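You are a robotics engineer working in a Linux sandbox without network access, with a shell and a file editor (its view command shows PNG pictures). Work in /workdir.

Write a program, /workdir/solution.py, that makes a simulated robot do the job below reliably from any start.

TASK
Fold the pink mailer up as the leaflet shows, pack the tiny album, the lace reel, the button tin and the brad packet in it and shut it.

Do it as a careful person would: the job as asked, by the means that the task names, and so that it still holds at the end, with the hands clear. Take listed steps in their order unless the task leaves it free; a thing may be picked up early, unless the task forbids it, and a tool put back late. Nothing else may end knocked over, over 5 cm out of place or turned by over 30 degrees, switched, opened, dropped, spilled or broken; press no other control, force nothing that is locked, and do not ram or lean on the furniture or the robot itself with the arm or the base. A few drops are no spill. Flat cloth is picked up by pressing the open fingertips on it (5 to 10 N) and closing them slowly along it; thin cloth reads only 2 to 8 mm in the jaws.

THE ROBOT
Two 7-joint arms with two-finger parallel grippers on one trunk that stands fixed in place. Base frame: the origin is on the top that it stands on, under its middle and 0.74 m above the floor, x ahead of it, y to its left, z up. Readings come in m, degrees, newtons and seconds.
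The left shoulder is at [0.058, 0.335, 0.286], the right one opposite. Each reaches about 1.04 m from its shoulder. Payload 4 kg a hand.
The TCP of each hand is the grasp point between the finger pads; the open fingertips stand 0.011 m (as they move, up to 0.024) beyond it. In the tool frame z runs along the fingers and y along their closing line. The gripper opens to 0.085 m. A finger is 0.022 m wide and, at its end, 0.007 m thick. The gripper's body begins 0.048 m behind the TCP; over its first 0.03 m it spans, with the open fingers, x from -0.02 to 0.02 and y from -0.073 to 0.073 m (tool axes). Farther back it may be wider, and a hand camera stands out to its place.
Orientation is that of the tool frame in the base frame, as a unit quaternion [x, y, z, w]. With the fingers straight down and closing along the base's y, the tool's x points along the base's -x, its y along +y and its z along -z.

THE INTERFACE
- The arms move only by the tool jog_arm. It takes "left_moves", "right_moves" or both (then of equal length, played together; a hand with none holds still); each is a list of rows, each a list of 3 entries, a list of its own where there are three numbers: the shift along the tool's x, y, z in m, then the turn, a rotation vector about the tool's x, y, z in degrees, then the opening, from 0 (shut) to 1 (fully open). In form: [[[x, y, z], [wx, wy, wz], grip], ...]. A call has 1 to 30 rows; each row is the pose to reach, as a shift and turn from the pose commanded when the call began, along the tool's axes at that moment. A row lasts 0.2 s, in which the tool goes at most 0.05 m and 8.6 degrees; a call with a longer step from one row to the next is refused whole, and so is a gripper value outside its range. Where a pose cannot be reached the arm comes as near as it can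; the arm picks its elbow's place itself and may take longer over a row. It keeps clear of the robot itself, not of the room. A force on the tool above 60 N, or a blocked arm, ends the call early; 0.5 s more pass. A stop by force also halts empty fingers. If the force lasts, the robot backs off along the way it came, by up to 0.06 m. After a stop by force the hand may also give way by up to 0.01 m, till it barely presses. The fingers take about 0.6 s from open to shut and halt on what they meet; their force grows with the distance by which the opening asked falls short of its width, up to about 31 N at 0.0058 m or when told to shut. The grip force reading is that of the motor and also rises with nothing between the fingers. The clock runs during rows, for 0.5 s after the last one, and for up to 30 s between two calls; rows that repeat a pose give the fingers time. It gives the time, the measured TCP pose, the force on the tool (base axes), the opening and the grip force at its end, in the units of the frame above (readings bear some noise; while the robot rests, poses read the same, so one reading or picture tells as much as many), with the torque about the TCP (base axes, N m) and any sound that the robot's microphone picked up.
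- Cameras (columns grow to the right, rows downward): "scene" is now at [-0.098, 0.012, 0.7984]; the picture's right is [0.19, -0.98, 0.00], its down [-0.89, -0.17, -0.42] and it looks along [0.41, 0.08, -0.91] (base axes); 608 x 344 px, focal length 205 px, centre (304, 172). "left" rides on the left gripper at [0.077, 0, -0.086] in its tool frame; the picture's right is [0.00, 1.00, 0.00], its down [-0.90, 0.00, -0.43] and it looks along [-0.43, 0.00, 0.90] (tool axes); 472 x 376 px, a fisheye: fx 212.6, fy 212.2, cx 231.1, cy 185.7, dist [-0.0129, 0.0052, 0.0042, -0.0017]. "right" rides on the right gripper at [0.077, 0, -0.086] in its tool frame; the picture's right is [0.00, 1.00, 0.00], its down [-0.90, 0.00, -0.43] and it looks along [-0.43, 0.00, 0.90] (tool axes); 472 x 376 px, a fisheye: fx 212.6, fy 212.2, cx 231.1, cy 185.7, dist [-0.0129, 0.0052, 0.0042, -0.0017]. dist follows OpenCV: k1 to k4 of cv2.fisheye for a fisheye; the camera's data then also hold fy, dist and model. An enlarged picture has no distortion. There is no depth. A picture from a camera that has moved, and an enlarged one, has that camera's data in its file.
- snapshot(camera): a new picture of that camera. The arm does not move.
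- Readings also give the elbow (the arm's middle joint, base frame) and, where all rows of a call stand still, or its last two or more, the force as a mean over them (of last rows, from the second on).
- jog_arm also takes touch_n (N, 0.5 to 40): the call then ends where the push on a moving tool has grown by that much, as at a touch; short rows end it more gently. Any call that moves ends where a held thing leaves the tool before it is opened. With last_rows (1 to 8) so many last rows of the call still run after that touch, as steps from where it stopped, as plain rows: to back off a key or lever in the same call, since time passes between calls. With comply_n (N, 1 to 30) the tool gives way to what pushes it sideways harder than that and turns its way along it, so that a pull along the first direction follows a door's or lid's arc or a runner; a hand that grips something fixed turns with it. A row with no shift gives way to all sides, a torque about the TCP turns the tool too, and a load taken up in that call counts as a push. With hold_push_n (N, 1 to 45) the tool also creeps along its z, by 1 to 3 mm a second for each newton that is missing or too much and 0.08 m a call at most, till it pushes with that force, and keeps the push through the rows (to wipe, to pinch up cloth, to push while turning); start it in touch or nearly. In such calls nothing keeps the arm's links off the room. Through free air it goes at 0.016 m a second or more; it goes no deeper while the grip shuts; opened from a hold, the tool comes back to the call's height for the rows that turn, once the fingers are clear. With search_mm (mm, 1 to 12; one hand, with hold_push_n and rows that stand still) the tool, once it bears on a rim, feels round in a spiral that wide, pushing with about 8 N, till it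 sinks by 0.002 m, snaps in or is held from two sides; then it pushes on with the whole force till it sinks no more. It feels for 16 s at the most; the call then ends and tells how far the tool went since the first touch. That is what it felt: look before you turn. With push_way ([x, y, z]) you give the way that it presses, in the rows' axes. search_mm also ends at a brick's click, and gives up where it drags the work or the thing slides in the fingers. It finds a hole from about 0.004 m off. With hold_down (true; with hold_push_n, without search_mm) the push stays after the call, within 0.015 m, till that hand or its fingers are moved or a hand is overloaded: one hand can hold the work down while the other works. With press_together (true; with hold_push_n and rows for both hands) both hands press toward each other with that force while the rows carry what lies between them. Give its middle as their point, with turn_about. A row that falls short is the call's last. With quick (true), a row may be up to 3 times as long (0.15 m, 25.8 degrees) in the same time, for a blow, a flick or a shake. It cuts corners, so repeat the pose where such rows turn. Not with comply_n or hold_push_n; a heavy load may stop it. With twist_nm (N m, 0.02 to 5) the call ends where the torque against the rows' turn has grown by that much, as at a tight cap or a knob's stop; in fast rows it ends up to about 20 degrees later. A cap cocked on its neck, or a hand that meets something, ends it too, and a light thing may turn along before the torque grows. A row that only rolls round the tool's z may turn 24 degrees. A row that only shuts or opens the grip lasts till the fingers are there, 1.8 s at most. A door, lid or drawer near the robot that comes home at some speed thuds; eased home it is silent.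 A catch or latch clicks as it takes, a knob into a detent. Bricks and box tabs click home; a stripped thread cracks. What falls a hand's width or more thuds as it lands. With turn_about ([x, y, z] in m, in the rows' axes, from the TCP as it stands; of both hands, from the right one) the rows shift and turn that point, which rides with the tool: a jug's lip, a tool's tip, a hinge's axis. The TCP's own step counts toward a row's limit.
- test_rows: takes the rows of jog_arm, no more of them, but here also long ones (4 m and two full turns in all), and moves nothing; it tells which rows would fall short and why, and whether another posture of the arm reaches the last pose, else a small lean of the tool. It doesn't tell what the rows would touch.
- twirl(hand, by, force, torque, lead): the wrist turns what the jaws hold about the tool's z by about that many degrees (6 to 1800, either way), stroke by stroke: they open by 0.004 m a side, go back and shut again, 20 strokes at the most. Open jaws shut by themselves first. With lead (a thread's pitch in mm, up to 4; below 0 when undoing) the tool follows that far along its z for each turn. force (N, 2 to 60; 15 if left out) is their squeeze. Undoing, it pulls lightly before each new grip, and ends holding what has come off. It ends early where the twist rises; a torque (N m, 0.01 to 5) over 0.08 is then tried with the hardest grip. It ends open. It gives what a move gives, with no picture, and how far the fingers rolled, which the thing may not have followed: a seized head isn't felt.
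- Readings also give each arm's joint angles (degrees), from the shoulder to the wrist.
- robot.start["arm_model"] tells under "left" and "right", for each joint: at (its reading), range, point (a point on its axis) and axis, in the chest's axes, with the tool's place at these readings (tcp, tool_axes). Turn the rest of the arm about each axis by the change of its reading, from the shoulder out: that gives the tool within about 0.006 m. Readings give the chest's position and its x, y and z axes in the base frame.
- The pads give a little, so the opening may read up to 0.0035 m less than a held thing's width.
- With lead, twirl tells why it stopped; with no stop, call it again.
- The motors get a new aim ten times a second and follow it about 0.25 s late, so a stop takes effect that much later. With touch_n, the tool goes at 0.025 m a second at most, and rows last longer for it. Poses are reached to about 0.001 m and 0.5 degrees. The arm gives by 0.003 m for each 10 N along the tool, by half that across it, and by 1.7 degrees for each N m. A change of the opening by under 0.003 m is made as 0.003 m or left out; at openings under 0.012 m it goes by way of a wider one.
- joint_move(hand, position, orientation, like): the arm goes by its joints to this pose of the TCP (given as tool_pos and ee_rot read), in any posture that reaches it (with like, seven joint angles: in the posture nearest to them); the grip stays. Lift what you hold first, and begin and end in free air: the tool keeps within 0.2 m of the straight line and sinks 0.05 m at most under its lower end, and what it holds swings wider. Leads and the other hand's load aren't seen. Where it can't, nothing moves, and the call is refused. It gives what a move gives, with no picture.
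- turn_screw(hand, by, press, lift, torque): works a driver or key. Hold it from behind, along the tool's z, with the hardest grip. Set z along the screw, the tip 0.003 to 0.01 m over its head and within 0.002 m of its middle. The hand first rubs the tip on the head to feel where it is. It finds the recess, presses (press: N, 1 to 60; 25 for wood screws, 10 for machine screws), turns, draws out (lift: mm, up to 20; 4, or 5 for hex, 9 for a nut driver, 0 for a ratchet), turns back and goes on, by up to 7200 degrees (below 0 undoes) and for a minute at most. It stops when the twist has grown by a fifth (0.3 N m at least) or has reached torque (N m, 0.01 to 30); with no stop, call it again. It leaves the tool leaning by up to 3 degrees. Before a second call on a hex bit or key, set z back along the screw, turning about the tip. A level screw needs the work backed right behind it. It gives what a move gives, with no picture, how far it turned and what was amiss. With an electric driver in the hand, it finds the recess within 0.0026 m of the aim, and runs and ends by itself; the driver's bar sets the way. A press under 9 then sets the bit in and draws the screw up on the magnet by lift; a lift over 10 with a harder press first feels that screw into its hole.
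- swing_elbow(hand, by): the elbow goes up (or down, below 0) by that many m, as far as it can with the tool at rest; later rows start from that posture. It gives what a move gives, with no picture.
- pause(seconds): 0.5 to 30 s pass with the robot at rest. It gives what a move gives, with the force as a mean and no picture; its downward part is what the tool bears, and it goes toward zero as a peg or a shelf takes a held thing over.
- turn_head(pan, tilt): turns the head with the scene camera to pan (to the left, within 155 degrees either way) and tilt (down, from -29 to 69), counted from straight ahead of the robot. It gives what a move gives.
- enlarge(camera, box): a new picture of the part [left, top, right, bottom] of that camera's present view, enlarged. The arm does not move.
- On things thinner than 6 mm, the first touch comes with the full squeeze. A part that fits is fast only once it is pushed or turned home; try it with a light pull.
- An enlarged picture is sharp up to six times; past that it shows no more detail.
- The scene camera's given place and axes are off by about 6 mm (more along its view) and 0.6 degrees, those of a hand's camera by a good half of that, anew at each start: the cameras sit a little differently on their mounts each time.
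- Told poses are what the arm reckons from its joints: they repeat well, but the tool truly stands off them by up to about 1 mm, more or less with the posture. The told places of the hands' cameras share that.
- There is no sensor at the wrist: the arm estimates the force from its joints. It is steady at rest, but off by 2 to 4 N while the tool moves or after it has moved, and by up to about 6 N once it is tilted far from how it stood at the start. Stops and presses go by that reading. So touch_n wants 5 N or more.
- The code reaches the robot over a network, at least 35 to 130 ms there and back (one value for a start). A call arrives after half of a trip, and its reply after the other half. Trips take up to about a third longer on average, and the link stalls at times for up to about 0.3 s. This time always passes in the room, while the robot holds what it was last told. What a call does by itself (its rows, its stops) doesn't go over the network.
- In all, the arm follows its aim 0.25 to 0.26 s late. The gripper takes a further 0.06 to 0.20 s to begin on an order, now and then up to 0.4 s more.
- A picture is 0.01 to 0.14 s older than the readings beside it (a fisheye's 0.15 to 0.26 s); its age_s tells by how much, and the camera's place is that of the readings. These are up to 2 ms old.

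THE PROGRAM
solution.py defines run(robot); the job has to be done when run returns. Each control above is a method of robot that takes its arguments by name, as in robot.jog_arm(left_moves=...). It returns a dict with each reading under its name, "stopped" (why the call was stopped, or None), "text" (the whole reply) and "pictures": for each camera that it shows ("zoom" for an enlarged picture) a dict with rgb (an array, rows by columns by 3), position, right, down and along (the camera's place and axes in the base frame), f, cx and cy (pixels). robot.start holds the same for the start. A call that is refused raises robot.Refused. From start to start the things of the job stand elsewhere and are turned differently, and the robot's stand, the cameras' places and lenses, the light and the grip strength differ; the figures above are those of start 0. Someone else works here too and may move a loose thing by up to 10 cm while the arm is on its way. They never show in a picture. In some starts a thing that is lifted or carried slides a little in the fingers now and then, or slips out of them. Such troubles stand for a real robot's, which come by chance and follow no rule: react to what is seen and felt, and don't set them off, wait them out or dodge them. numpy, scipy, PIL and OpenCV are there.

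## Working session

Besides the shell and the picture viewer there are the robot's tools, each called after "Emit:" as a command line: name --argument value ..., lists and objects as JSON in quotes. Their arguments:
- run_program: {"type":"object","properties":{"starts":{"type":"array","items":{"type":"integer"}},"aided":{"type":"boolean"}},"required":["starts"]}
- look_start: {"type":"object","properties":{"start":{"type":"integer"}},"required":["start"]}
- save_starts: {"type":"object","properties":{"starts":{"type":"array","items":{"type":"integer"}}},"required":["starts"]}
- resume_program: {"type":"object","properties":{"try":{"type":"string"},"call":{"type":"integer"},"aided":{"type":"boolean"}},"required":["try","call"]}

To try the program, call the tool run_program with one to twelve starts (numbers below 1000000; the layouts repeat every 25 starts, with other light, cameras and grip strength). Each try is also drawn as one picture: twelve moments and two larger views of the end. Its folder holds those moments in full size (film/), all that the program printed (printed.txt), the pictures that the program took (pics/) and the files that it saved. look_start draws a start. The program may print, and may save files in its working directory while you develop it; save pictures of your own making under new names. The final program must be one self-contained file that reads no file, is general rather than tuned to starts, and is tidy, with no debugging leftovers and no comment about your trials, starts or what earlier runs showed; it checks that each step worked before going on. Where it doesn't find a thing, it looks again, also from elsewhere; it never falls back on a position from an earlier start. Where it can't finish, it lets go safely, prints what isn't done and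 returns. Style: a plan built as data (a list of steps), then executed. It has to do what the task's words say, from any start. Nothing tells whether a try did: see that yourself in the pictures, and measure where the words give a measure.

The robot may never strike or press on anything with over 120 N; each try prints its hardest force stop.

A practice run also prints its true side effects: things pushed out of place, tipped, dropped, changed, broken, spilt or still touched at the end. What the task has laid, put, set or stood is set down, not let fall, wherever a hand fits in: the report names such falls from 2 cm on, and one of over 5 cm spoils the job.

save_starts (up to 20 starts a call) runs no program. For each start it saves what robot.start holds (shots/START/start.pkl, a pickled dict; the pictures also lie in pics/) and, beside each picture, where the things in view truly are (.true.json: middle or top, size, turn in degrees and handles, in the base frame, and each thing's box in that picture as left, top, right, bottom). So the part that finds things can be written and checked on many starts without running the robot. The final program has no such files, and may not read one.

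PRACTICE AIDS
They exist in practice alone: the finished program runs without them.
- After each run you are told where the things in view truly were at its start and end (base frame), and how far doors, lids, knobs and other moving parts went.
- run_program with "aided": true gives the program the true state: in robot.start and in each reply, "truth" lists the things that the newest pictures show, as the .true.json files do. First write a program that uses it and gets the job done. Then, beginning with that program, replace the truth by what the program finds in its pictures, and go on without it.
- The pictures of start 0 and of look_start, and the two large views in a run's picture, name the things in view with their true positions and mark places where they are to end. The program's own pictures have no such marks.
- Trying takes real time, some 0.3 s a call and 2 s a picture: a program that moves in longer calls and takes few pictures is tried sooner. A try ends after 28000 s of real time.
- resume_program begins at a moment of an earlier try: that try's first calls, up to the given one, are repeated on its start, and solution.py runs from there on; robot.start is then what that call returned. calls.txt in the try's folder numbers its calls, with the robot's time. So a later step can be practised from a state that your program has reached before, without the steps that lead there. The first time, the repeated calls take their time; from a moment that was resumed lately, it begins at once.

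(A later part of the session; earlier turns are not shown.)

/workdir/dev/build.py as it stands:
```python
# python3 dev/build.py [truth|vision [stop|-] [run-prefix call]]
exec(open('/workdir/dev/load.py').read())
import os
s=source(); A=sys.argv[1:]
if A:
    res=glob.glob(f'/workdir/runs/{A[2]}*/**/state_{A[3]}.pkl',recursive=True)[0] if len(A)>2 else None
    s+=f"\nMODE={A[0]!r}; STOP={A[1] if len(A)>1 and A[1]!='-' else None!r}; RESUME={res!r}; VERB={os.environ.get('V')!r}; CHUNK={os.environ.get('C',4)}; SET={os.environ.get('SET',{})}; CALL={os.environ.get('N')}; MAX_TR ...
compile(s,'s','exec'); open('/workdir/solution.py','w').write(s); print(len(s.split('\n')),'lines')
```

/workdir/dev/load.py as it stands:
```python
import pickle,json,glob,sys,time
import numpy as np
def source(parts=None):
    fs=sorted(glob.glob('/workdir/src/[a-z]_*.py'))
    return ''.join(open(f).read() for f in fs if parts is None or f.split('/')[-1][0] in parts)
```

```bash
cd /workdir && cat src/f_strokes.py
```

```text
# ---------------------------------------------------------------- strokes, in the mailer's frame
# Each begins and ends in free air. s is the side that the hand works from: -1 left, 1 right.
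# A crease springs back by about half, so flaps are folded far past their place and held there a moment.

ROLL_AT = 2.0


@dataclass
class Move:
    poses: list
    step: float = 48.0      # the longest way in a row
    dwell: float = 0.0      # seconds of rest afterwards
    press: float = 0.0      # if given, the hand bears down with this force all the while


def hook(crease, out, length, camera, end, slant=0 * X):
    """Presses a pad on the cut edge of a flat flap and lifts it by that, so that it stays off the table."""
    def at(angle, beyond, z=0.0):
        tip = arc(crease, out, angle, length + beyond) + UP * (z + 11 * sin(norm(slant)))
        return tool(tip, camera, 40, out * 8 + slant, pad=out)

    return [Move([at(0, 12, 60), at(0, 7, 6)]), Move([at(0, 6, 2), at(0, 6)], 3),
            Move([at(0, -11)] * 2 + [at(a, -11) for a in span(5, end, 5)], 5),
            Move([at(a, -11) for a in span(end, 60, 10)] + [at(55, 12), at(50, 32), at(50, 32, 40)], 20)]


def push_front_wall(s, x, aside, outward, start, end, dwell):
    def at(angle, radius=50):
        lean = s * X * aside - Y * max(outward, np.interp(angle, [60, 130], [22, 0]))
        normal = arc(0 * X, -Y, angle - 90, 1)
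        return touching(tool(arc(vec(s * x, -66.5, 1.5), -Y, angle, radius) + normal * 1.5, s * X, 0, lean), normal)

    outside = at(start).shifted(-Y * 25)
    return [Move([outside.shifted(UP * 70), outside]), Move([at(a) for a in span(start, end, 10)], 20, dwell),
            Move([at(a) for a in span(end, 70, 15)] + [at(70, 100)])]


def push_back_wall(s, start, end, dwell, leave):
    """Comes in from the side, under the lid where it hangs over the table's edge, and sweeps it up clear of the wing."""
    def at(angle):
        up, back = arc(0 * X, Y, angle, 1), arc(0 * X, Y, angle - 90, 1)
        rise, tilt = np.interp(angle, [0, 45, 100, 150], [0, 18, 35, 20]), np.interp(angle, [0, 45, 90, 150], [-22, 10, 25, 62])
        body = (s * X * cos(rise) + up * sin(rise)) * cos(tilt) + back * sin(tilt)
        touch = vec(s * 80, 66.5, 1.5) + up * np.interp(angle, [25, 90, 125], [155, 100, 52]) + back * 1.5
        return touching(aimed(touch, -body, back), back)

    before, after = at(start).shifted(s * X * 100), at(leave).shifted(s * X * 100)
    return [Move([before.shifted(UP * max(20, 60 - before.tip[2])), before]),
            Move([at(a) for a in span(start, end, 8)], dwell=dwell),
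            Move([at(a) for a in span(end, leave, 10)] + [after, after.shifted(UP * 30 + s * X * 20)])]


def swing(s, w, angle):
    """For a flap on an upright crease of the front (w = -1) or back (1): the way it points and the way it moves."""
    return s * X * cos(angle) - w * Y * sin(angle), -s * X * sin(angle) - w * Y * cos(angle)


def fold_ear(s, w):
    """The hand turns with the ear, so that its flat side passes the lid and the other ear."""
    def at(angle, radius=42, z=14):
        along, ahead = swing(s, w, angle)
        if w > 0:
            lean = s * X * np.interp(angle, [0, 60, 150], [45, 40, 16]) - Y * np.interp(angle, [0, 90, 150], [0, 10, 20])
            z += np.interp(angle, [40, 120], [18, 0])
        else:
            lean = s * X * 8 - ahead * 10
        camera = swing(s, 1, np.interp(angle, [0, 90], [0, 90]))[0]
        return touching(tool(vec(s * 105, w * 66.5, z) + along * radius - ahead * 2, camera, 0, lean), -ahead)

    start, entry = (-40, [at(-40, 110, 70), at(-40, 110)]) if w > 0 else (-68, [at(-68, 42, 105)])
    return [Move(entry + [at(a) for a in span(start, 155, 15)], dwell=3),
            Move([at(a) for a in span(155, 60, 15)] + [at(60, 42, 60), at(60, 60, 100)])]


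def latch_side_wall(s):
    """Squeezes the inner wall against the outer one, leans over, and presses the ridge with the palm.

    A tight grip sets the tabs over their slots; once they are started, a looser one lets them slide home and click.
    """
    def at(gap, z, lean=36, x=105.0):
        pose = tool(vec(s * x, ROLL_AT, z), -Y, gap, -Y * lean)
        return pose.shifted(pose.R[:, 2] * 18)

    closing = [at(36, 49, 6, 92.5), at(28, 46, 6, 96.5), at(20, 44, 6, 100.5), at(14, 43, 6), at(14, 43, 6), at(14, 43)]
    push = [Move([at(14, 28)] * 6 + [at(0, 28)] * 4, press=15), Move([at(0, 28)] * 9 + [at(8, 28)] * 7, press=44)]
    return [Move(closing), Move([at(14, 28)], 4), *push, *push, Move([at(8, 44)] + [at(36, 52)] * 3 + [at(36, 145)])]


def roll_side_wall(s):
    """Stands the side up and rolls its inner wall over the ears."""
    out = s * X

    def lift(angle):
        lean = out * np.interp(angle, [30, 100], [45, 22]) - Y * np.interp(angle, [20, 70], [0, 6])
        return tool(arc(vec(s * 108.4, ROLL_AT, 0), out, angle, 112), -Y, 0, lean, pad=-out, back=9)

    def roll(angle, gap):
        touch = arc(vec(s * 105, ROLL_AT, 70), out, angle, 45) + arc(0 * X, out, angle - 90, 3)
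        lean = out * np.interp(angle, [90, 180, 230], [25, 5, 0]) - Y * 6
        return tool(touch, -Y, gap, lean, pad=-out, back=9 * np.clip(2 * sin(angle), 0, 1))

    outside = lift(8.3).shifted(out * 45)
    rolling = ((140, 0), (155, 10), (160, 35), (165, 62), (185, 62), (200, 60), (215, 54), (228, 46))
    return [Move([outside.shifted(UP * 60), outside]),
            Move([lift(a) for a in span(8.3, 105, 7)], 22),
            Move([roll(*state) for state in rolling], 10)] + latch_side_wall(s)


def reroll_side_wall(s):
    """For a side that has sprung open again: the outer finger stands it up, then the inner one sweeps the inner wall down."""
    def at(angle, lean, gap):
        return tool(arc(vec(s * 110, ROLL_AT, 0), s * X, angle, 56), -Y, gap, s * X * lean - Y * 6, pad=s * X)

    states = ((25, 55, 85), (60, 42, 85), (90, 25, 70), (90, 0, 44))
    outside = at(*states[0]).shifted(s * X * 30)
    return [Move([outside.shifted(UP * 80), outside]), Move([at(*state) for state in states], 12)] + latch_side_wall(s)


def on_lid(lid, from_tuck=0.0):
    """A point on the lid's middle line, this far short of the tuck's crease; the lid stands upright at 0 and is shut at 90."""
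    return vec(0, 66.5, 66.5) + lid_way(lid) * (129.7 - from_tuck)


def lid_way(angle):
    return UP * cos(angle) - Y * sin(angle)


def bend_tuck(s):
    """Pinches the tuck from the side and twists it about its crease."""
    def at(angle, gap, beside=0):
        return aimed(on_lid(-3) + lid_way(angle) * 30 + s * X * (64 + beside), -s * X, -lid_way(angle), gap)

    return [Move([at(0, 40, 70), at(0, 40)] + [at(0, 0)] * 4 + [at(a, 0) for a in span(0, 122, 7)]),
            Move([at(a, 0) for a in span(122, 65, 7)] + [at(65, 30)] * 3 + [at(65, 30, 110)])]


def fold_wing(s, lid):
    """Pushes low down and far out, so that the wing's crease yields before the lid's; the lid still gives a little."""
    def at(angle, beyond=0):
        along, ahead = swing(s, 1, angle)
        radius, height = np.interp(angle, [0, 90, 130], [49, 46, 44]) + beyond, np.interp(angle, [60, 130], [44, 55])
        tipped = turn(X, lid + np.interp(angle, [0, 30, 70, 110], [0, 8, 8, 0]))
        lean = s * X * np.interp(angle, [0, 90], [30, 45]) - Y * np.interp(angle, [0, 90, 150], [0, 10 + lid / 2, 30 + lid / 2])
        return tool(vec(s * 97, 66.5, 66.5) + tipped @ (UP * height + along * radius - ahead * 13), s * X, 0, lean)

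    return [Move([at(-45, 65)] + [at(a) for a in span(-45, 176, 12)], dwell=4),
            Move([at(a) for a in span(176, 60, 12)] + [at(60, 55)])]


def shut_lid(s):
    """Tips the lid forward, straddles its corner to bend the tuck behind the front wall, and pushes it home."""
    def rear_pad(lid, from_tuck, gap, lean):
        return tool(on_lid(lid, from_tuck) + lid_way(lid - 90) * 1.5 - s * X * 25, s * X, gap, Y * lean, pad=Y)

    def straddle(lid, tuck, on_tuck):
        rear = on_lid(lid, 45) + lid_way(lid - 90) * 1.5
        front = on_lid(lid) + lid_way(lid + tuck) * on_tuck + lid_way(lid + tuck - 90) * 1.5
        lean = np.degrees(np.arctan2(rear[2] - front[2], rear[1] - front[1]))
        return tool((rear + front) / 2 - s * X * 25, s * X, norm(rear - front), -Y * lean)

    first, last = rear_pad(-16, 25, 85, 20), rear_pad(93, 30, 65, 8)
    return [Move([first.shifted(UP * 95), first]),
            Move([rear_pad(a, 25, 85, 20) for a in span(-16, 32, 6)], 15),
            Move([straddle(32, 63, 45)], 8),
            Move([straddle(a, 63, 42) for a in span(32, 45, 5)]
                 + [straddle(45, a, np.interp(a, [60, 110], [42, 33])) for a in span(63, 110, 5)], 15),
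            Move([straddle(a, 110, 33) for a in span(50, 73, 5)]
                 + [rear_pad(72, 45, 56, -10), rear_pad(72, 40, 65, 0)] + [rear_pad(a, 30, 65, 8) for a in span(73, 93, 5)], 6),
            Move([last.shifted(UP * 100)], 25)]


def pinch_front_wall(s, lean, gap):
    return tool(vec(s * 35, -66.5, 33), s * X, gap, s * X * lean)


def press_floor(camera):
    """Open fingertips just over the floor, to slide the mailer while it has no wall to be taken by."""
    return tool(vec(0, 20, CARD + 1), camera * Y, FULL_GAP)


def pinch_leaflet(camera):
    """Open fingers round the middle of the leaflet's top edge, in its easel's frame."""
    return tool(on_leaflet(0, EASEL[2] / sin(EASEL_LEAN) - 24), camera * X, FULL_GAP, Y * (90 - EASEL_LEAN))


@functools.cache
def holders(x, y, ways, leans):
    """Shut fingers just over flat card, to hold the mailer down, leaning these ways by these angles."""
    return [touching(tool(vec(x, y, CARD + 1), toward(way), 0, toward(way) * lean), UP) for lean in leans for way in ways]


def wall_holder(s, camera):
    """The upper pad of a slanted hand just over a finished side wall."""
    return tool(vec(s * 105.5, 0, 71), camera, 35, s * X * 55, pad=-s * X)


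def set_in(slot, camera, lean, gap, z=0.0):
    """The grip on a good that lies at its slot, or this far over it."""
    return tool(vec(*slot, CARD + GRIP_HEIGHT + z), camera, gap, -Y * lean)


# ---------------------------------------------------------------- the plan

@dataclass
class Way:
    """One way to do a step: a stroke, the poses in which the other hand may hold, and what it needs of the table.

    `when` names a panel and the range of its angle that the stroke is made for.
    """
    moves: list
    holders: list = field(default_factory=list)
    on_table: list = field(default_factory=list)
    off_table: list = field(default_factory=list)
    grip: tuple = None
    when: tuple = ("floor", -1, 1)
    last_resort: bool = False

    def suits(self, angles):
        panel, low, high = self.when
        return low <= angles[panel] < high

    @property
    def poses(self):
        return [pose for move in self.moves for pose in move.poses]


@dataclass
class Step:
    """A fold is done once its panels stand at their `least` angles, from which they may then sag by `slack`.

    `leaves` are the angles that it should leave, and `mishaps` others that it may.
    A packing step is done once its good lies in the mailer.
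    """
    name: str
    ways: list
    least: dict = field(default_factory=dict)
    leaves: dict = field(default_factory=dict)
    slack: float = 8.0
    good: str = None
    needed: bool = True
    mishaps: tuple = ()


def make_plan(first):
    """The steps in the leaflet's order; `first` is the side that goes first."""
    both = (first, -first)

    def near_back(s):
        return holders(s * 45, 50, (90, 45, 135, 0, 180), (16, 33))

    def inside(s, x=52, y=-8):
        return holders(s * x, y, (90 - s * 90,), (10, 22))

    @functools.cache
    def on_wall(s):
        return [wall_holder(s, Y), wall_holder(s, -Y)]

    def beyond_edge(s):
        return [(s * 70, 130), (s * 280, 130)]

    def ears(wall, angle):
        return {f"{side} {wall} ear": angle for side in SIDES.values()}

    front_pushes = ((60, 15, 0), (60, 10, 25), (50, 35, 12), (10, 0, 0), (10, 0, 28))
    plan = [
        Step("hook the front wall up",
             [Way(hook(vec(s * x, -66.5, 0), -Y, 65, c * X, 110, s * X * slant), near_back(s), last_resort=slant > 0)
              for x, slant in ((45, 0), (75, 13)) for s in both for c in both],
             {"front wall": 36}, {"front wall": 52}),
        Step("fold the front wall",
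             [Way(push_front_wall(-s, *push, 30, 172, 5), near_back(s)) for push in front_pushes for s in both],
             {"front wall": 82}, {"front wall": 92, **ears("front", -40)}, 25),
        Step("lift the back wall",
             [Way(push_back_wall(s, -18, 100, 0, 15), inside(-s, 30, -10), [], beyond_edge(s)) for s in both],
             {"back wall": 28}, {"back wall": 42}),
        Step("fold the back wall",
             [Way(push_back_wall(s, 10, 158, 22, 60), holders(-s * 212, 0, (90 + s * 90, 90, -90), (8, 25)),
                  [(-s * 212, 20)], beyond_edge(s)) for s in both],
             {"back wall": 82}, {"back wall": 90, "lid": -3, **ears("back", -12)}, 25),
    ]
    for s in both:
        for w, wall in ((1, "back"), (-1, "front")):
            ear = f"{SIDES[s]} {wall} ear"
            plan.append(Step(f"fold the {ear} in", [Way(fold_ear(s, w), inside(-s))], {ear: 62}, {ear: 88}))
    plan += [
        Step("square the front wall", [Way(push_front_wall(s, 60, 15, 0, 60, 102, 0.5), inside(-s)) for s in both],
             {"front wall": 86}, {"front wall": 90}, needed=False),
    ]
    for s in both:
        outer, top, inner = (f"{SIDES[s]} {part}" for part in ("outer wall", "wall top", "inner wall"))
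        flap = [(s * 244, 0)]
        plan += [
            Step(f"hook the {inner} up", [Way(hook(vec(s * 176.6, 0, 0), s * X, 68, -Y, 60), inside(-s), flap)],
                 {inner: 14}, {inner: 24}),
            Step(f"roll the {SIDES[s]} side in",
                 [Way(roll_side_wall(s), inside(-s), when=(inner, -90, 50)),
                  Way(reroll_side_wall(s), inside(-s), when=(inner, 50, 180))],
                 {outer: 84, top: 65}, dict.fromkeys((outer, top, inner, "front wall", "back wall"), 89),
                 mishaps=({outer: 50, top: 37, inner: 70}, {outer: 14, top: 10, inner: 75})),
        ]
    for name, good in GOODS.items():
        stops = ((good.slot[0], -45), CARRY_HEIGHT + 10), (good.slot, CARRY_HEIGHT), (good.slot, 0)
        ways = [Way([Move([set_in(spot, c * Y, lean, good.width + 7, z) for spot, z in stops])], grip=(c, lean))
                for c, lean in good.grips]
        plan.append(Step(f"pack the {name}", ways, good=name))
    plan.append(Step("bend the tuck", [Way(bend_tuck(s), on_wall(-s)) for s in both], {"tuck": 50}, {"tuck": 63}))
    for s in both:
        wing = f"{SIDES[s]} wing"
        ways = [Way(fold_wing(s, lid), on_wall(-s), when=("lid", low, high))
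                for lid, low, high in ((0, -90, 8), (15, 8, 22), (29, 22, 180))]
        plan.append(Step(f"fold the {wing} in", ways, {wing: 83}, {wing: 91}))
    plan.append(Step("shut the lid", [Way(shut_lid(s), on_wall(-s)) for s in both], {"lid": 88, "tuck": 78}, {"lid": 91, "tuck": 90}))
    return plan
```

```bash
cd /workdir && ls runs/119_start306 runs/119_start306/film; cat runs/119_start306/printed.txt; grep -v "s jog_arm$\|s enlarge$\|s joint_move$\|s snapshot$\|s pause$" runs/119_start306/calls.txt | head;  grep -v "s jog_arm$\|s enlarge$\|s joint_move$\|s snapshot$\|s pause$" runs/119_start311/calls.txt | head
```

```text
runs/119_start306:
calls.txt
film
film.png
pics
printed.txt
solution.py

runs/119_start306/film:
00_0s.png
01_32s.png
02_58s.png
03_112s.png
04_179s.png
05_260s.png
06_338s.png
07_474s.png
08_672s.png
09_872s.png
10_971s.png
11_1093s.png
hook the front wall up: stopped in row 26 (right hand): the force on the tool passed its limit at 60 N (the readings are from after the stop); the commanded pose is now the measured one
The mailer is folded, packed and shut.
3 6.4 s turn_head
3 6.3 s turn_head
```

```bash
cd /workdir && python3 - <<'E'
from PIL import Image
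W=Image.new('RGB',(1600,1000)); i=0
for n in (305,306,311,318,344):
    im=Image.open(f'runs/119_start{n}/film.png').convert('RGB'); w,h=im.size
    if i==0: print(w,h)
    c=im.crop((0,int(h*.58),w,h)); c=c.resize((800,int(800*c.size[1]/c.size[0])))
    W.paste(c,(800*(i%2),333*(i//2))); i+=1
W.save('/tmp/v.png')
E
sed -n 25,50p runs/119_start306/calls.txt | tr '\n' ';'; ls runs/119_start306/pics | grep png | sed -n 10,30p | tr '\n' ' '
```

```text
1280 1000
25 49.8 s enlarge;26 49.9 s snapshot;27 53.9 s joint_move;28 54.0 s enlarge;29 57.0 s snapshot;30 57.7 s snapshot;31 57.9 s enlarge;32 58.1 s snapshot;33 58.2 s enlarge;34 58.4 s snapshot;35 58.6 s enlarge;36 58.7 s snapshot;37 58.9 s enlarge;38 93.7 s joint_move;39 95.1 s jog_arm;40 95.2 s enlarge;41 96.8 s jog_arm;42 98.2 s jog_arm;43 98.3 s enlarge;44 101.9 s joint_move;45 103.4 s jog_arm;46 104.6 s jog_arm;47 105.8 s jog_arm;48 111.6 s jog_arm;49 117.2 s jog_arm;50 121.4 s joint_move;014_zoom.png 015_left.png 018_zoom.png 019_left.png 023_zoom.png 024_right.png 027_zoom.png 028_right.png 031_zoom.png 032_right.png 034_zoom.png 035_scene.png 036_scene.png 037_zoom.png 038_scene.png 039_zoom.png 040_scene.png 041_zoom.png 042_scene.png 043_zoom.png 047_zoom.png 
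```

View /tmp/v.png

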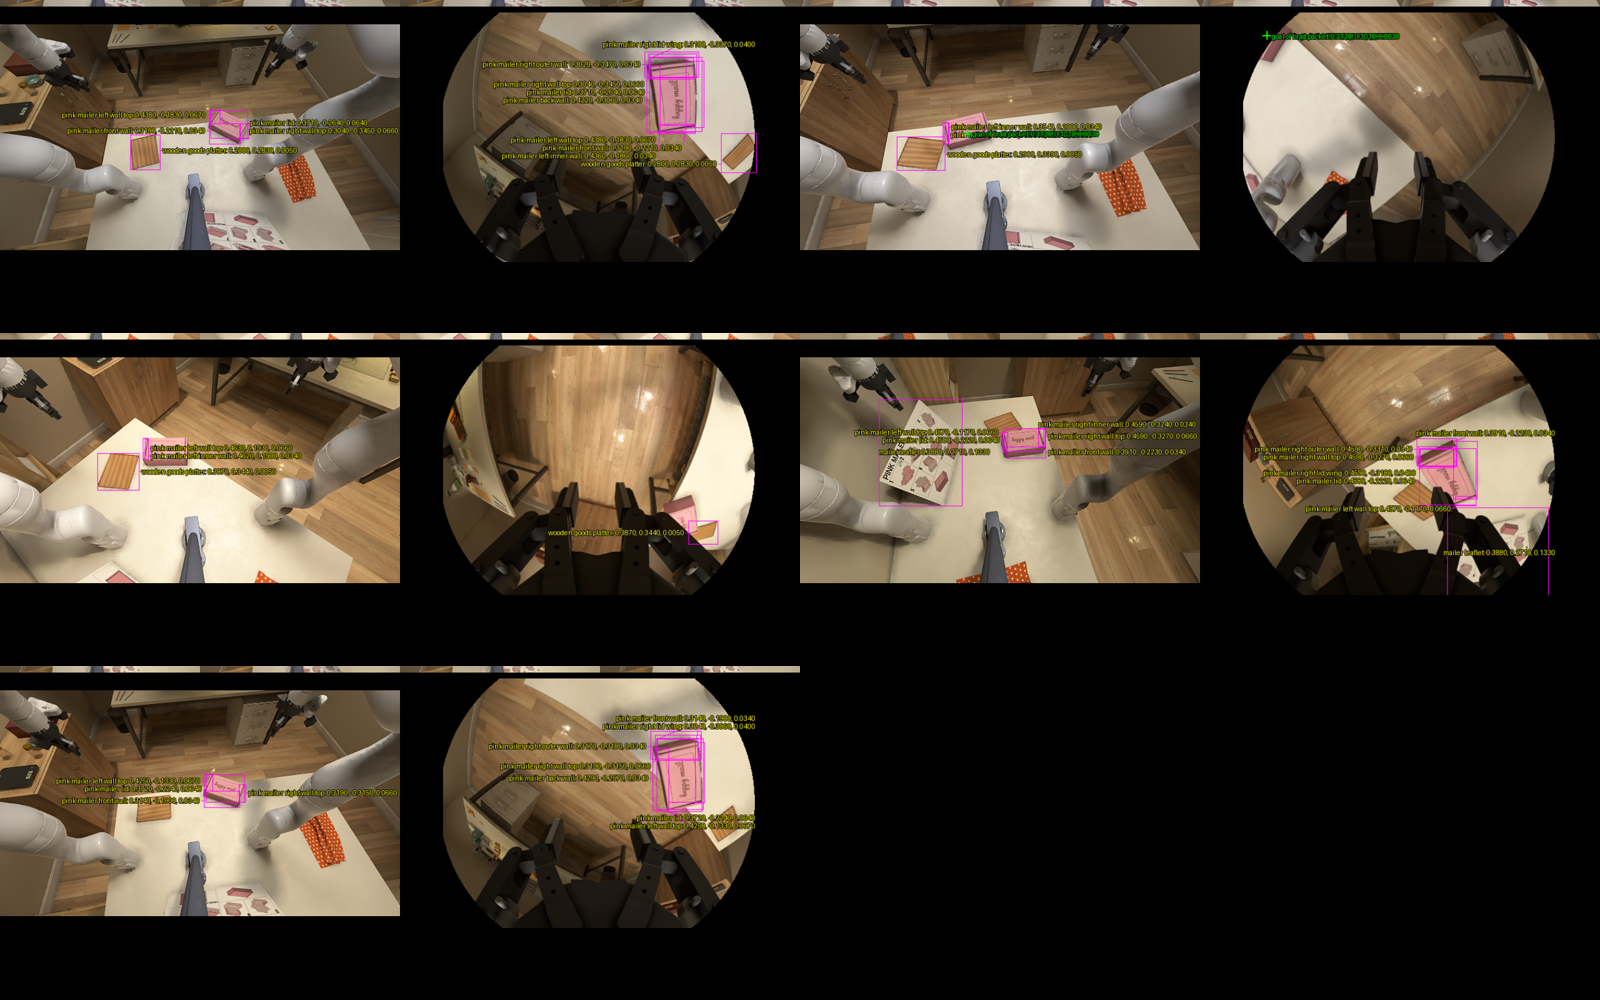

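```bash
cd /workdir && sed -n 50,62p runs/119_start306/calls.txt | tr '\n' ';'; ls runs/119_start306/pics | grep png | sed -n 30,36p | tr '\n' ' '; cat src/h_hands.py
```

```text
50 121.4 s joint_move;51 121.5 s enlarge;52 123.3 s jog_arm;53 123.4 s enlarge;54 128.3 s joint_move;55 128.4 s enlarge;56 130.1 s jog_arm;57 131.5 s jog_arm;58 131.6 s enlarge;59 141.7 s joint_move;60 143.1 s jog_arm;61 144.3 s jog_arm;62 150.3 s jog_arm;047_zoom.png 050_zoom.png 061_zoom.png 063_zoom.png 066_zoom.png 069_zoom.png 078_zoom.png # ---------------------------------------------------------------- moving

CLEARANCE = 50.0
RISKY = 3000.0      # a flight that costs more is worth a wider search for detours


class Hands:
    """Moves the hands through poses of the base frame."""

    def __init__(self, robot):
        self.robot, self.now, self.bumps = robot, robot.start, []
        self.aim = {hand: self.measured(hand) for hand in HANDS}

    def call(self, name, **args):
        reply = getattr(self.robot, name)(**args)
        if "left_tool_pos" in reply:
            self.now = reply
        return reply

    def measured(self, hand):
        return Pose(1000 * np.array(self.now[hand + "_tool_pos"]), Rotation.from_quat(self.now[hand + "_ee_rot"]).as_matrix(),
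                    min(FULL_GAP, self.width(hand)))

    def width(self, hand):
        return 1000 * self.now[hand + "_width"]

    def load(self, hand):
        """How hard the hand bears down."""
        return self.now[hand + "_ft_force"][2]

    def joints(self, hand):
        return np.array(self.now[hand + "_joint angles"])

    def balls(self, hands=HANDS):
        return np.concatenate([np.c_[arm_balls(hand, self.joints(hand)), ARM_RADII] for hand in hands])

    def resync(self, hand):
        self.aim[hand] = self.measured(hand).opened(self.aim[hand].gap)

    def go(self, hand, path, step=48.0, **options):
        """Jogs along a path; returns why it stopped short, or None."""
        rows, restarts = rows_through(self.aim[hand], path, step), 0
        while rows:
            start, part, rows = self.aim[hand], rows[:30], rows[30:]
            moves = [[(start.R.T @ (pose.p - start.p) / 1000).tolist(),
                      np.degrees(Rotation.from_matrix(start.R.T @ pose.R).as_rotvec()).tolist(),
                      float(np.clip(pose.gap / FULL_GAP, 0, 1))] for pose in part]
            reply = self.call("jog_arm", **{hand + "_moves": moves}, **options)
            self.aim[hand] = part[-1]
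            why = reply["stopped"] or next((key for key in reply if key.startswith(hand + " hand out of reach")), None)
            if why:
                self.resync(hand)
                restarts += 1
                if "left the tool" not in why or restarts > 2 + len(path):
                    return why
                # Card that springs off the fingers reads as a lost grip; the stroke goes on from that row.
                row = int(why.split()[3])
                rows = rows_through(self.aim[hand], part[row - 1:] + rows, step)
        return None

    def grip(self, hand, gap):
        self.go(hand, [self.aim[hand].opened(gap)])

    def bear_down(self, hand, path, force, stay=False):
        """Presses down with a hand that is nearly in touch, and keeps doing so if it is to stay."""
        self.go(hand, path, hold_push_n=force, hold_down=stay, push_way=(path[0].R.T @ -UP).tolist())

    def shy_from(self, hand, other):
        """Draws away from the other arm's balls if they are too near for the robot to plan a move."""
        lines = arm_balls(hand, self.joints(hand))[:, None] - other
        apart = norm(lines) - ARM_RADII[:, None] - ARM_RADII
        if apart.min() < 18:
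            away = unit(lines.reshape(-1, 3)[apart.argmin()] * vec(1, 1, 0))
            self.go(hand, [self.aim[hand].shifted(away * (30 - apart.min()) + UP * 10)])

    def stops_near(self, hand, joints):
        """Postures higher up, farther out and parked, by way of which an arm can get to or from this one."""
        places, _, R = chain(hand, joints)
        here, stops = Pose(places[7], R, 0), [np.r_[PARKED[:6], joints[6]]]
        for way in (UP, unit(vec(0.2, SHOULDER[hand][1] / 330, 0.7))):
            stops += list(follow(hand, joints[None], [here.shifted(way * d) for d in (50, 100, 150, 200, 250, 300)])[0, 1::2])
        return [q for q in stops if self_room(hand, q) > 0]

    def fly(self, hand, goal, joints, scenery):
        """Goes by the joints to a pose in this posture, round the other arm and wide of the scenery.

        scenery tells how far points are from it. Only near the flight's ends may the hand come closer than CLEARANCE.
        """
        def clearance(balls):
            return (np.minimum(scenery(balls), balls[..., 2]) - radii).min(-1)

        def cost(a, b):
            track = a + (b - a) * span(0, 1, 3 / max(abs(b - a).max(), 8))[:, None]
            balls = arm_balls(hand, track)
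            wanted = np.minimum((at_ends + norm(balls[:, None, 0] - ends[:, 0]) / 3).min(1), CLEARANCE)
            room = np.minimum(self_room(hand, track) + 12, gaps(balls, radii, other, ARM_RADII))
            risk = np.exp(np.minimum(np.maximum(wanted - clearance(balls), 16 - room) / 5, 12))
            return 150 + norm(np.diff(balls, axis=0)).max(-1) @ (1 + np.maximum(risk[1:], risk[:-1]))

        def routes(stops):
            costs = np.array([[cost(a, b) if i < j else 0 for j, b in enumerate(stops)] for i, a in enumerate(stops)])
            return dijkstra(costs, directed=False, indices=1, return_predecessors=True)

        other = arm_balls(OTHER[hand], self.joints(OTHER[hand]))
        self.shy_from(hand, other)
        start, radii = self.joints(hand), np.r_[ARM_RADII[0] + self.width(hand) / 2, ARM_RADII[1:]]
        ends = arm_balls(hand, np.array([start, joints]))
        at_ends = clearance(ends)
        stops = [start, joints] + self.stops_near(hand, start) + self.stops_near(hand, joints)
        spent, came_from = routes(stops)
        if spent[0] > RISKY:
            detours = np.linspace(start, joints, 300) + np.random.default_rng(0).normal(0, 16, (300, 7))
            stops += sorted(detours[self_room(hand, detours) > 20], key=lambda q: cost(start, q) + cost(q, joints))[:8]
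            spent, came_from = routes(stops)
        at = 0
        while at != 1:
            at = came_from[at]
            if not self.hop(hand, stops[at], goal if at == 1 else None):
                return False
        return True

    def hop(self, hand, joints, pose=None, halvings=3):
        """Goes straight by the joints; in halves where the tool would swing wide or the robot refuses."""
        start = self.joints(hand)
        places, _, R = chain(hand, start + (joints - start) * np.linspace(0, 1, 20)[:, None])
        tcp, pose = places[:, 7], pose or Pose(places[-1, 7], R[-1], 0)
        line = tcp[0] + (tcp[-1] - tcp[0]) * np.linspace(0, 1, 20)[:, None]
        if norm(tcp[:, None] - line).min(1).max() < 175 and tcp[:, 2].min() > min(tcp[0, 2], tcp[-1, 2]) - 35:
            with contextlib.suppress(self.robot.Refused):
                return self.joint_move(hand, joints, pose)
        return (halvings > 0 and self.hop(hand, (start + joints) / 2, None, halvings - 1)
                and self.hop(hand, joints, pose, halvings - 1))

    def joint_move(self, hand, joints, pose):
        """Tells whether the hand arrived. One that loses its load stays; one that runs into something notes where, and goes back."""
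        def attempt(joints, pose):
            reply = self.call("joint_move", hand=hand, position=(pose.p / 1000).tolist(), like=joints.tolist(),
                              orientation=Rotation.from_matrix(pose.R).as_quat().tolist())
            arrived = not reply["stopped"] and norm(self.measured(hand).p - pose.p) < 8
            self.aim[hand] = (pose if arrived else self.measured(hand)).opened(self.aim[hand].gap)
            return arrived

        back = self.joints(hand), self.measured(hand)
        if attempt(joints, pose):
            return True
        if "left the tool" in (self.now["stopped"] or ""):
            return False
        here = self.measured(hand)
        self.bumps.append(here.p - here.R[:, 2] * 70 + unit(pose.p - here.p) * 75)
        with contextlib.suppress(self.robot.Refused):
            attempt(*back)
        return False
```

```bash
cd /workdir && python3 - <<'E'
from PIL import Image
import glob
W=Image.new('RGB',(1216,688))
for i,f in enumerate(['050_zoom','061_zoom','069_zoom','078_zoom']): W.paste(Image.open(f'runs/119_start306/pics/{f}.png').convert('RGB'),(608*(i%2),344*(i//2)))
W.save('/tmp/v.png')
E
python3 - <<'E'
import re
for n in (306,311):
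    L=[l.split() for l in open(f'/workdir/runs/119_start{n}/calls.txt')]
    print(n,len(L),L[-1])
E
```

```text
306 433 ['433', '1092.5', 's', 'joint_move']
311 439 ['439', '1036.1', 's', 'joint_move']
```

View /tmp/v.png

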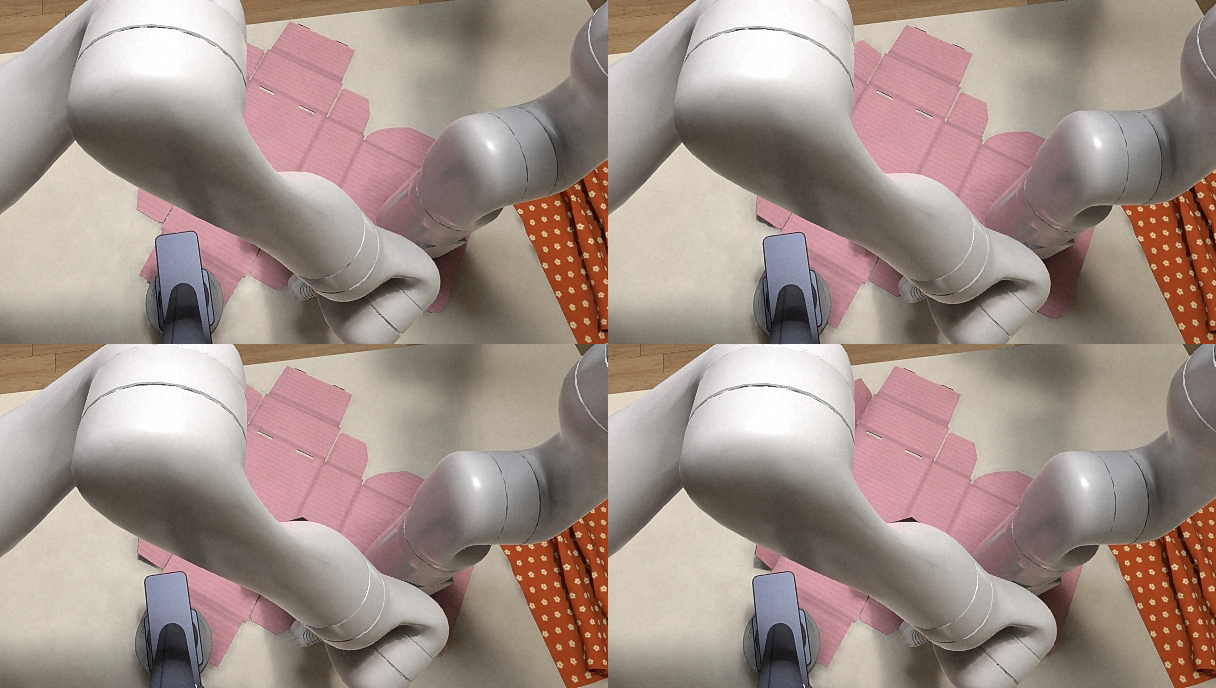

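```bash
cd /workdir && for i in $(seq 56); do [ -s /tmp/dryall.txt ] && break; sleep 10; done; cut -c1-330 /tmp/dryall.txt
```

```text
(no output)
```

```bash
cd /workdir && for i in $(seq 56); do [ -s /tmp/dryall.txt ] && break; sleep 10; done; cut -c1-330 /tmp/dryall.txt
```

```text
0 [312,-195,128] edge 492 cpu 47+33 sim 647 flights 114 hfwu:L9.  | r-1/0 a31 r27>[403,-279,270].....  | r-1/0 a31 r53>[423,-259,-70]..  | r1/0 a43 r21>[422,-19,-100].........  | r1/0 a91 r53>[422,21,280]..  
1 [270,-137,56] edge 442 cpu 36+31 sim 665 flights 122..  | l1/0 a89 r20>[352,-160,-90]....  | r-1/0 a39 r55>[372,-100,310]..  | r1/0 a43 r51>[372,-100,-100]..  | r1/0 a46 r50>[372,40,270].......  | l1/0 a23 r52>[372,-260,270]..  | l1/0 a23 r53>[372,-260,230].  
2 [346,-187,83] edge 491 cpu 40+37 sim 669 flights 126..  | r1/0 a24 r20>[402,-280,-90].....  | r-1/0 a28 r52>[422,-380,-80]....  | r-1/0 a32 r36>[421,-20,-100].......  | r-1/0 a83 r35>[422,-100,-80]..  
3 [372,-248,125] edge 542 cpu 46+35 sim 603 flights 106 hfwu:R9.  | r-1/0 a90 r25>[452,-58,270]..... frfei:R16...  | r1/0 a93 r65>[451,142,-90].........  
4 [289,-185,80] edge 443 cpu 32+44 sim 696 flights 127..  | r-1/0 a20 r20>[352,-221,-90]....  | l1/0 a40 r25>[372,-182,-50]...  | l1/0 a58 r25>[372,-222,-100]..  | r-1/0 a35 r25>[372,-82,320] rrsi:R18  | l1/0 a23 r35>[372,-262,-90] album:L19/130. tin:L12/64....  | l1/0 a23 r53>[372,-262,230].  
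5 [250,-165,53] edge 442 cpu 36+27 sim 661 flights 125..  | l1/0 a83 r27>[352,-160,-90]....  | r-1/0 a39 r55>[372,-100,-50]..  | r1/0 a43 r51>[372,-100,-100]..  | r1/0 a46 r50>[372,40,270].......  | l1/0 a24 r52>[372,-260,-90]..  | l1/0 a24 r53>[372,-260,-130].  
6 [204,-138,143] edge 437 cpu 37+28 sim 699 flights 139..  | r1/0 a19 r27>[351,-436,-89]..... frfei:R18.  | r1/22 a37 r51>[371,-396,-99]..  | r-1/22 a29 r50>[366,44,271]......  | l1/0 a24 r52>[369,-256,-89]..  | l1/0 a24 r53>[369,-256,-129].  
7 [244,-297,88] edge 442 cpu 33+34 sim 685 flights 129 hfwu:R9.  | r1/22 a44 r27>[353,-419,-90].....  | r1/22 a54 r52>[373,-419,-80]..  | r1/22 a38 r51>[373,-399,-100]..  | r1/0 a15 r32>[372,-39,-40]...  | l1/0 a36 r42>[372,-239,-80].....  | l1/0 a36 r53>[372,-219,-120].  
8 [255,-185,75] edge 494 cpu 43+34 sim 646 flights 121..  | r1/0 a25 r20>[403,-281,-90].....  | r-1/0 a29 r52>[423,-381,280]....  | r1/0 a43 r38>[424,-61,-50]..  | r1/0 a51 r50>[424,-161,-90]..... frwi:R18.  
9 [273,-261,69] edge 440 cpu 35+34 sim 682 flights 127..  | r1/22 a30 r27>[350,-360,-90].....  | r1/22 a30 r52>[370,-420,280]..  | r1/22 a37 r51>[370,-400,-100]..  | r1/22 a32 r25>[370,-40,320]..  | l1/0 a22 r38>[370,-260,-90]. tin:L12/30....  | l1/0 a22 r53>[370,-260,230].  
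10 [200,-165,-176] edge 441 cpu 37+43 sim 684 flights 122. ffw:R15  | l1/-22 a33 r27>[354,-357,-90].....  | r1/22 a32 r52>[374,-397,-80]..  | r1/22 a38 r51>[374,-397,-100]..  | r1/22 a38 r48>[373,-237,310] rrsi:R11  | l1/-22 a76 r50>[373,-257,-90].. tin:L16/86....  | l1/0 a26 r53>[373,-257,-130].  
11 [169,-81,37] edge 342 cpu 23+32 sim 669 flights 111..  | l1/0 a106 r25>[319,-36,-105]...  | r-1/0 a92 r20>[404,49,-135].  | r-1/0 a79 r25>[503,120,-125]...  | r-1/0 a79 r28>[390,7,-135].  | l1/0 a89 r35>[602,219,-125]......  | l1/0 a89 r25>[432,106,-95]....  
12 [299,-174,65] edge 492 cpu 47+28 sim 628 flights 117..  | r1/0 a23 r25>[401,-282,-90].....  | r-1/0 a28 r52>[420,-382,280].... rrsi:R15...  | r1/0 a36 r50>[421,-162,-90]... frwi:R17.  
13 [298,-162,100] edge 494 cpu 47+30 sim 665 flights 121..  | r-1/0 a51 r38>[383,-164,269]....  | r1/0 a23 r51>[421,-384,-91].....  | r-1/0 a34 r50>[424,-24,259].......  | r-1/0 a131 r39>[425,36,-81]..  
14 [213,-74,62] edge 340 cpu 23+33 sim 701 flights 126..  | l1/0 a103 r22>[332,-23,-105]...  | r-1/0 a103 r15>[403,48,-135].  | r-1/0 a115 r29>[488,104,-115]...  | r-1/0 a115 r32>[389,5,-135].  | l1/0 a89 r38>[559,202,-115].......  | l1/0 a89 r25>[432,104,-95]...  
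15 [322,-129,98] edge 541 cpu 48+33 sim 638 flights 115..  | r-1/0 a74 r20>[432,-158,270].....  | r1/0 a53 r45>[472,-318,-80]............  | r1/0 a58 r53>[472,-298,-110].  
16 [317,-195,88] edge 442 cpu 35+30 sim 697 flights 133..  | r1/0 a14 r20>[350,-422,-90].....  | r1/22 a53 r52>[370,-422,280]..  | r1/22 a37 r51>[370,-402,-100]..  | r1/22 a33 r30>[372,-62,320]....  | l1/0 a33 r47>[371,-242,-80]....  | l1/0 a33 r53>[371,-222,-120].  
17 [257,-251,97] edge 441 cpu 35+39 sim 709 flights 139 hfwu:R9.  | r-1/0 a22 r27>[351,-200,270]....  | r-1/0 a26 r32>[371,100,-90]...  | r-1/0 a96 r40>[371,-40,-90]..  | r-1/0 a23 r40>[371,260,-90].. reel:R12/12.  | r-1/0 a23 r40>[371,-120,-100]...  | r-1/0 a69 r22>[371,140,-80]..  
18 [254,-181,-27] edge 392 cpu 22+32 sim 667 flights 127 hfwu:R11.  | l-1/0 a32 r21>[301,-281,-120]. fbw:R18  | r-1/22 a57 r50>[441,-281,-80]......  | r1/0 a48 r25>[440,-1,-90]..  | l1/0 a3 r40>[301,-281,-120].. tin:L14/34...  | l-1/0 a61 r21>[461,-301,250]..  
19 [214,-178,79] edge 442 cpu 32+35 sim 693 flights 128 hfwu:R9.  | r1/0 a15 r24>[353,-419,-90].....  | r1/22 a54 r52>[373,-399,-80]..  | r1/22 a38 r51>[373,-399,-100]..  | r1/0 a15 r20>[372,-39,-40].  | l1/0 a25 r35>[372,-259,-90].. tin:L15/26....  | l1/0 a25 r53>[372,-259,-130].  
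20 [360,-261,118] edge 542 cpu 44+37 sim 620 flights 114 hfwu:R9.  | r-1/0 a81 r27>[453,-159,270].....  | r1/0 a66 r45>[472,-79,-90].... rrsi:R15.......  | r1/0 a68 r60>[412,-79,-90].  
21 [358,-247,144] edge 539 cpu 49+29 sim 624 flights 112..  | r-1/0 a49 r47>[432,-256,271].....  | r1/0 a41 r52>[472,-315,-79]............  | r1/0 a58 r53>[472,-295,-109].  
22 [245,-171,112] edge 442 cpu 37+35 sim 679 flights 120 hfwu:R9.  | r-1/0 a34 r27>[353,-178,270]....  | r1/0 a13 r51>[375,-397,-80]...  | r1/22 a39 r51>[375,-397,-100]..  | r1/0 a15 r30>[372,-37,-40].  | l1/0 a27 r47>[374,-257,-90].. tin:L16/41....  | l1/0 a27 r53>[374,-257,-130].  
24 [205,-105,106] edge 444 cpu 36+41 sim 671 flights 127 hfwu:R7.  | r-1/0 a38 r22>[354,-120,270]....  | r1/0 a30 r35>[374,-120,-50].. hliwu:L19  | r1/0 a38 r43>[374,-120,-100]. hriwu:R18  | r1/0 a40 r25>[374,40,280]......  | l1/0 a37 r43>[374,-240,-80]..  | l1/0 a37 r53>[374,-220,-120].  
  
```

```bash
cd /workdir && python3 dev/fake.py 110_ 2>&1 | tr '\n' ' ' | cut -c1-1200; python3 dev/build.py; python3 -m pyflakes solution.py 2>&1 | head; wc -l solution.py; rm -rf /tmp/src_ctx14a; cp -r src /tmp/src_ctx14a
```

```text
23 [192, -170, -22] edge 391 cpu 17+52 sim 759 flights 156 SLIDE left99 [ 239. -162.  -20.] hfwu:R14 ffw:R57    DRAG l-1/0 a29 room 20 -> [239, -302, 200] lbw:R17    DRAG l-1/0 a23 room 18 -> [258, -322, -120] fbw:R19    DRAG l1/-22 a31 room 16 -> [398, -323, -80] flbei:L48 flfei:L39 frbei:R48    DRAG r1/0 a27 room 27 -> [458, -323, -60] frfei:R43 hliwu:L122    DRAG r1/0 a27 room 22 -> [398, -323, -80] rlsi:L30    DRAG r-1/0 a19 room 20 -> [360, 37, -90] hriwu:R40 rrsi:R24    DRAG l-1/0 a63 room 35 -> [299, -283, -120] album:L31/115 reel:L74/132 tin:L14/25 packet:L100/119 bt:R51 flwi:L26    DRAG r-1/22 a56 room 27 ->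 [478, -323, -100] frwi:R31 sl:R29 
2298 lines
python3.13: No module named pyflakes
2297 solution.py
```

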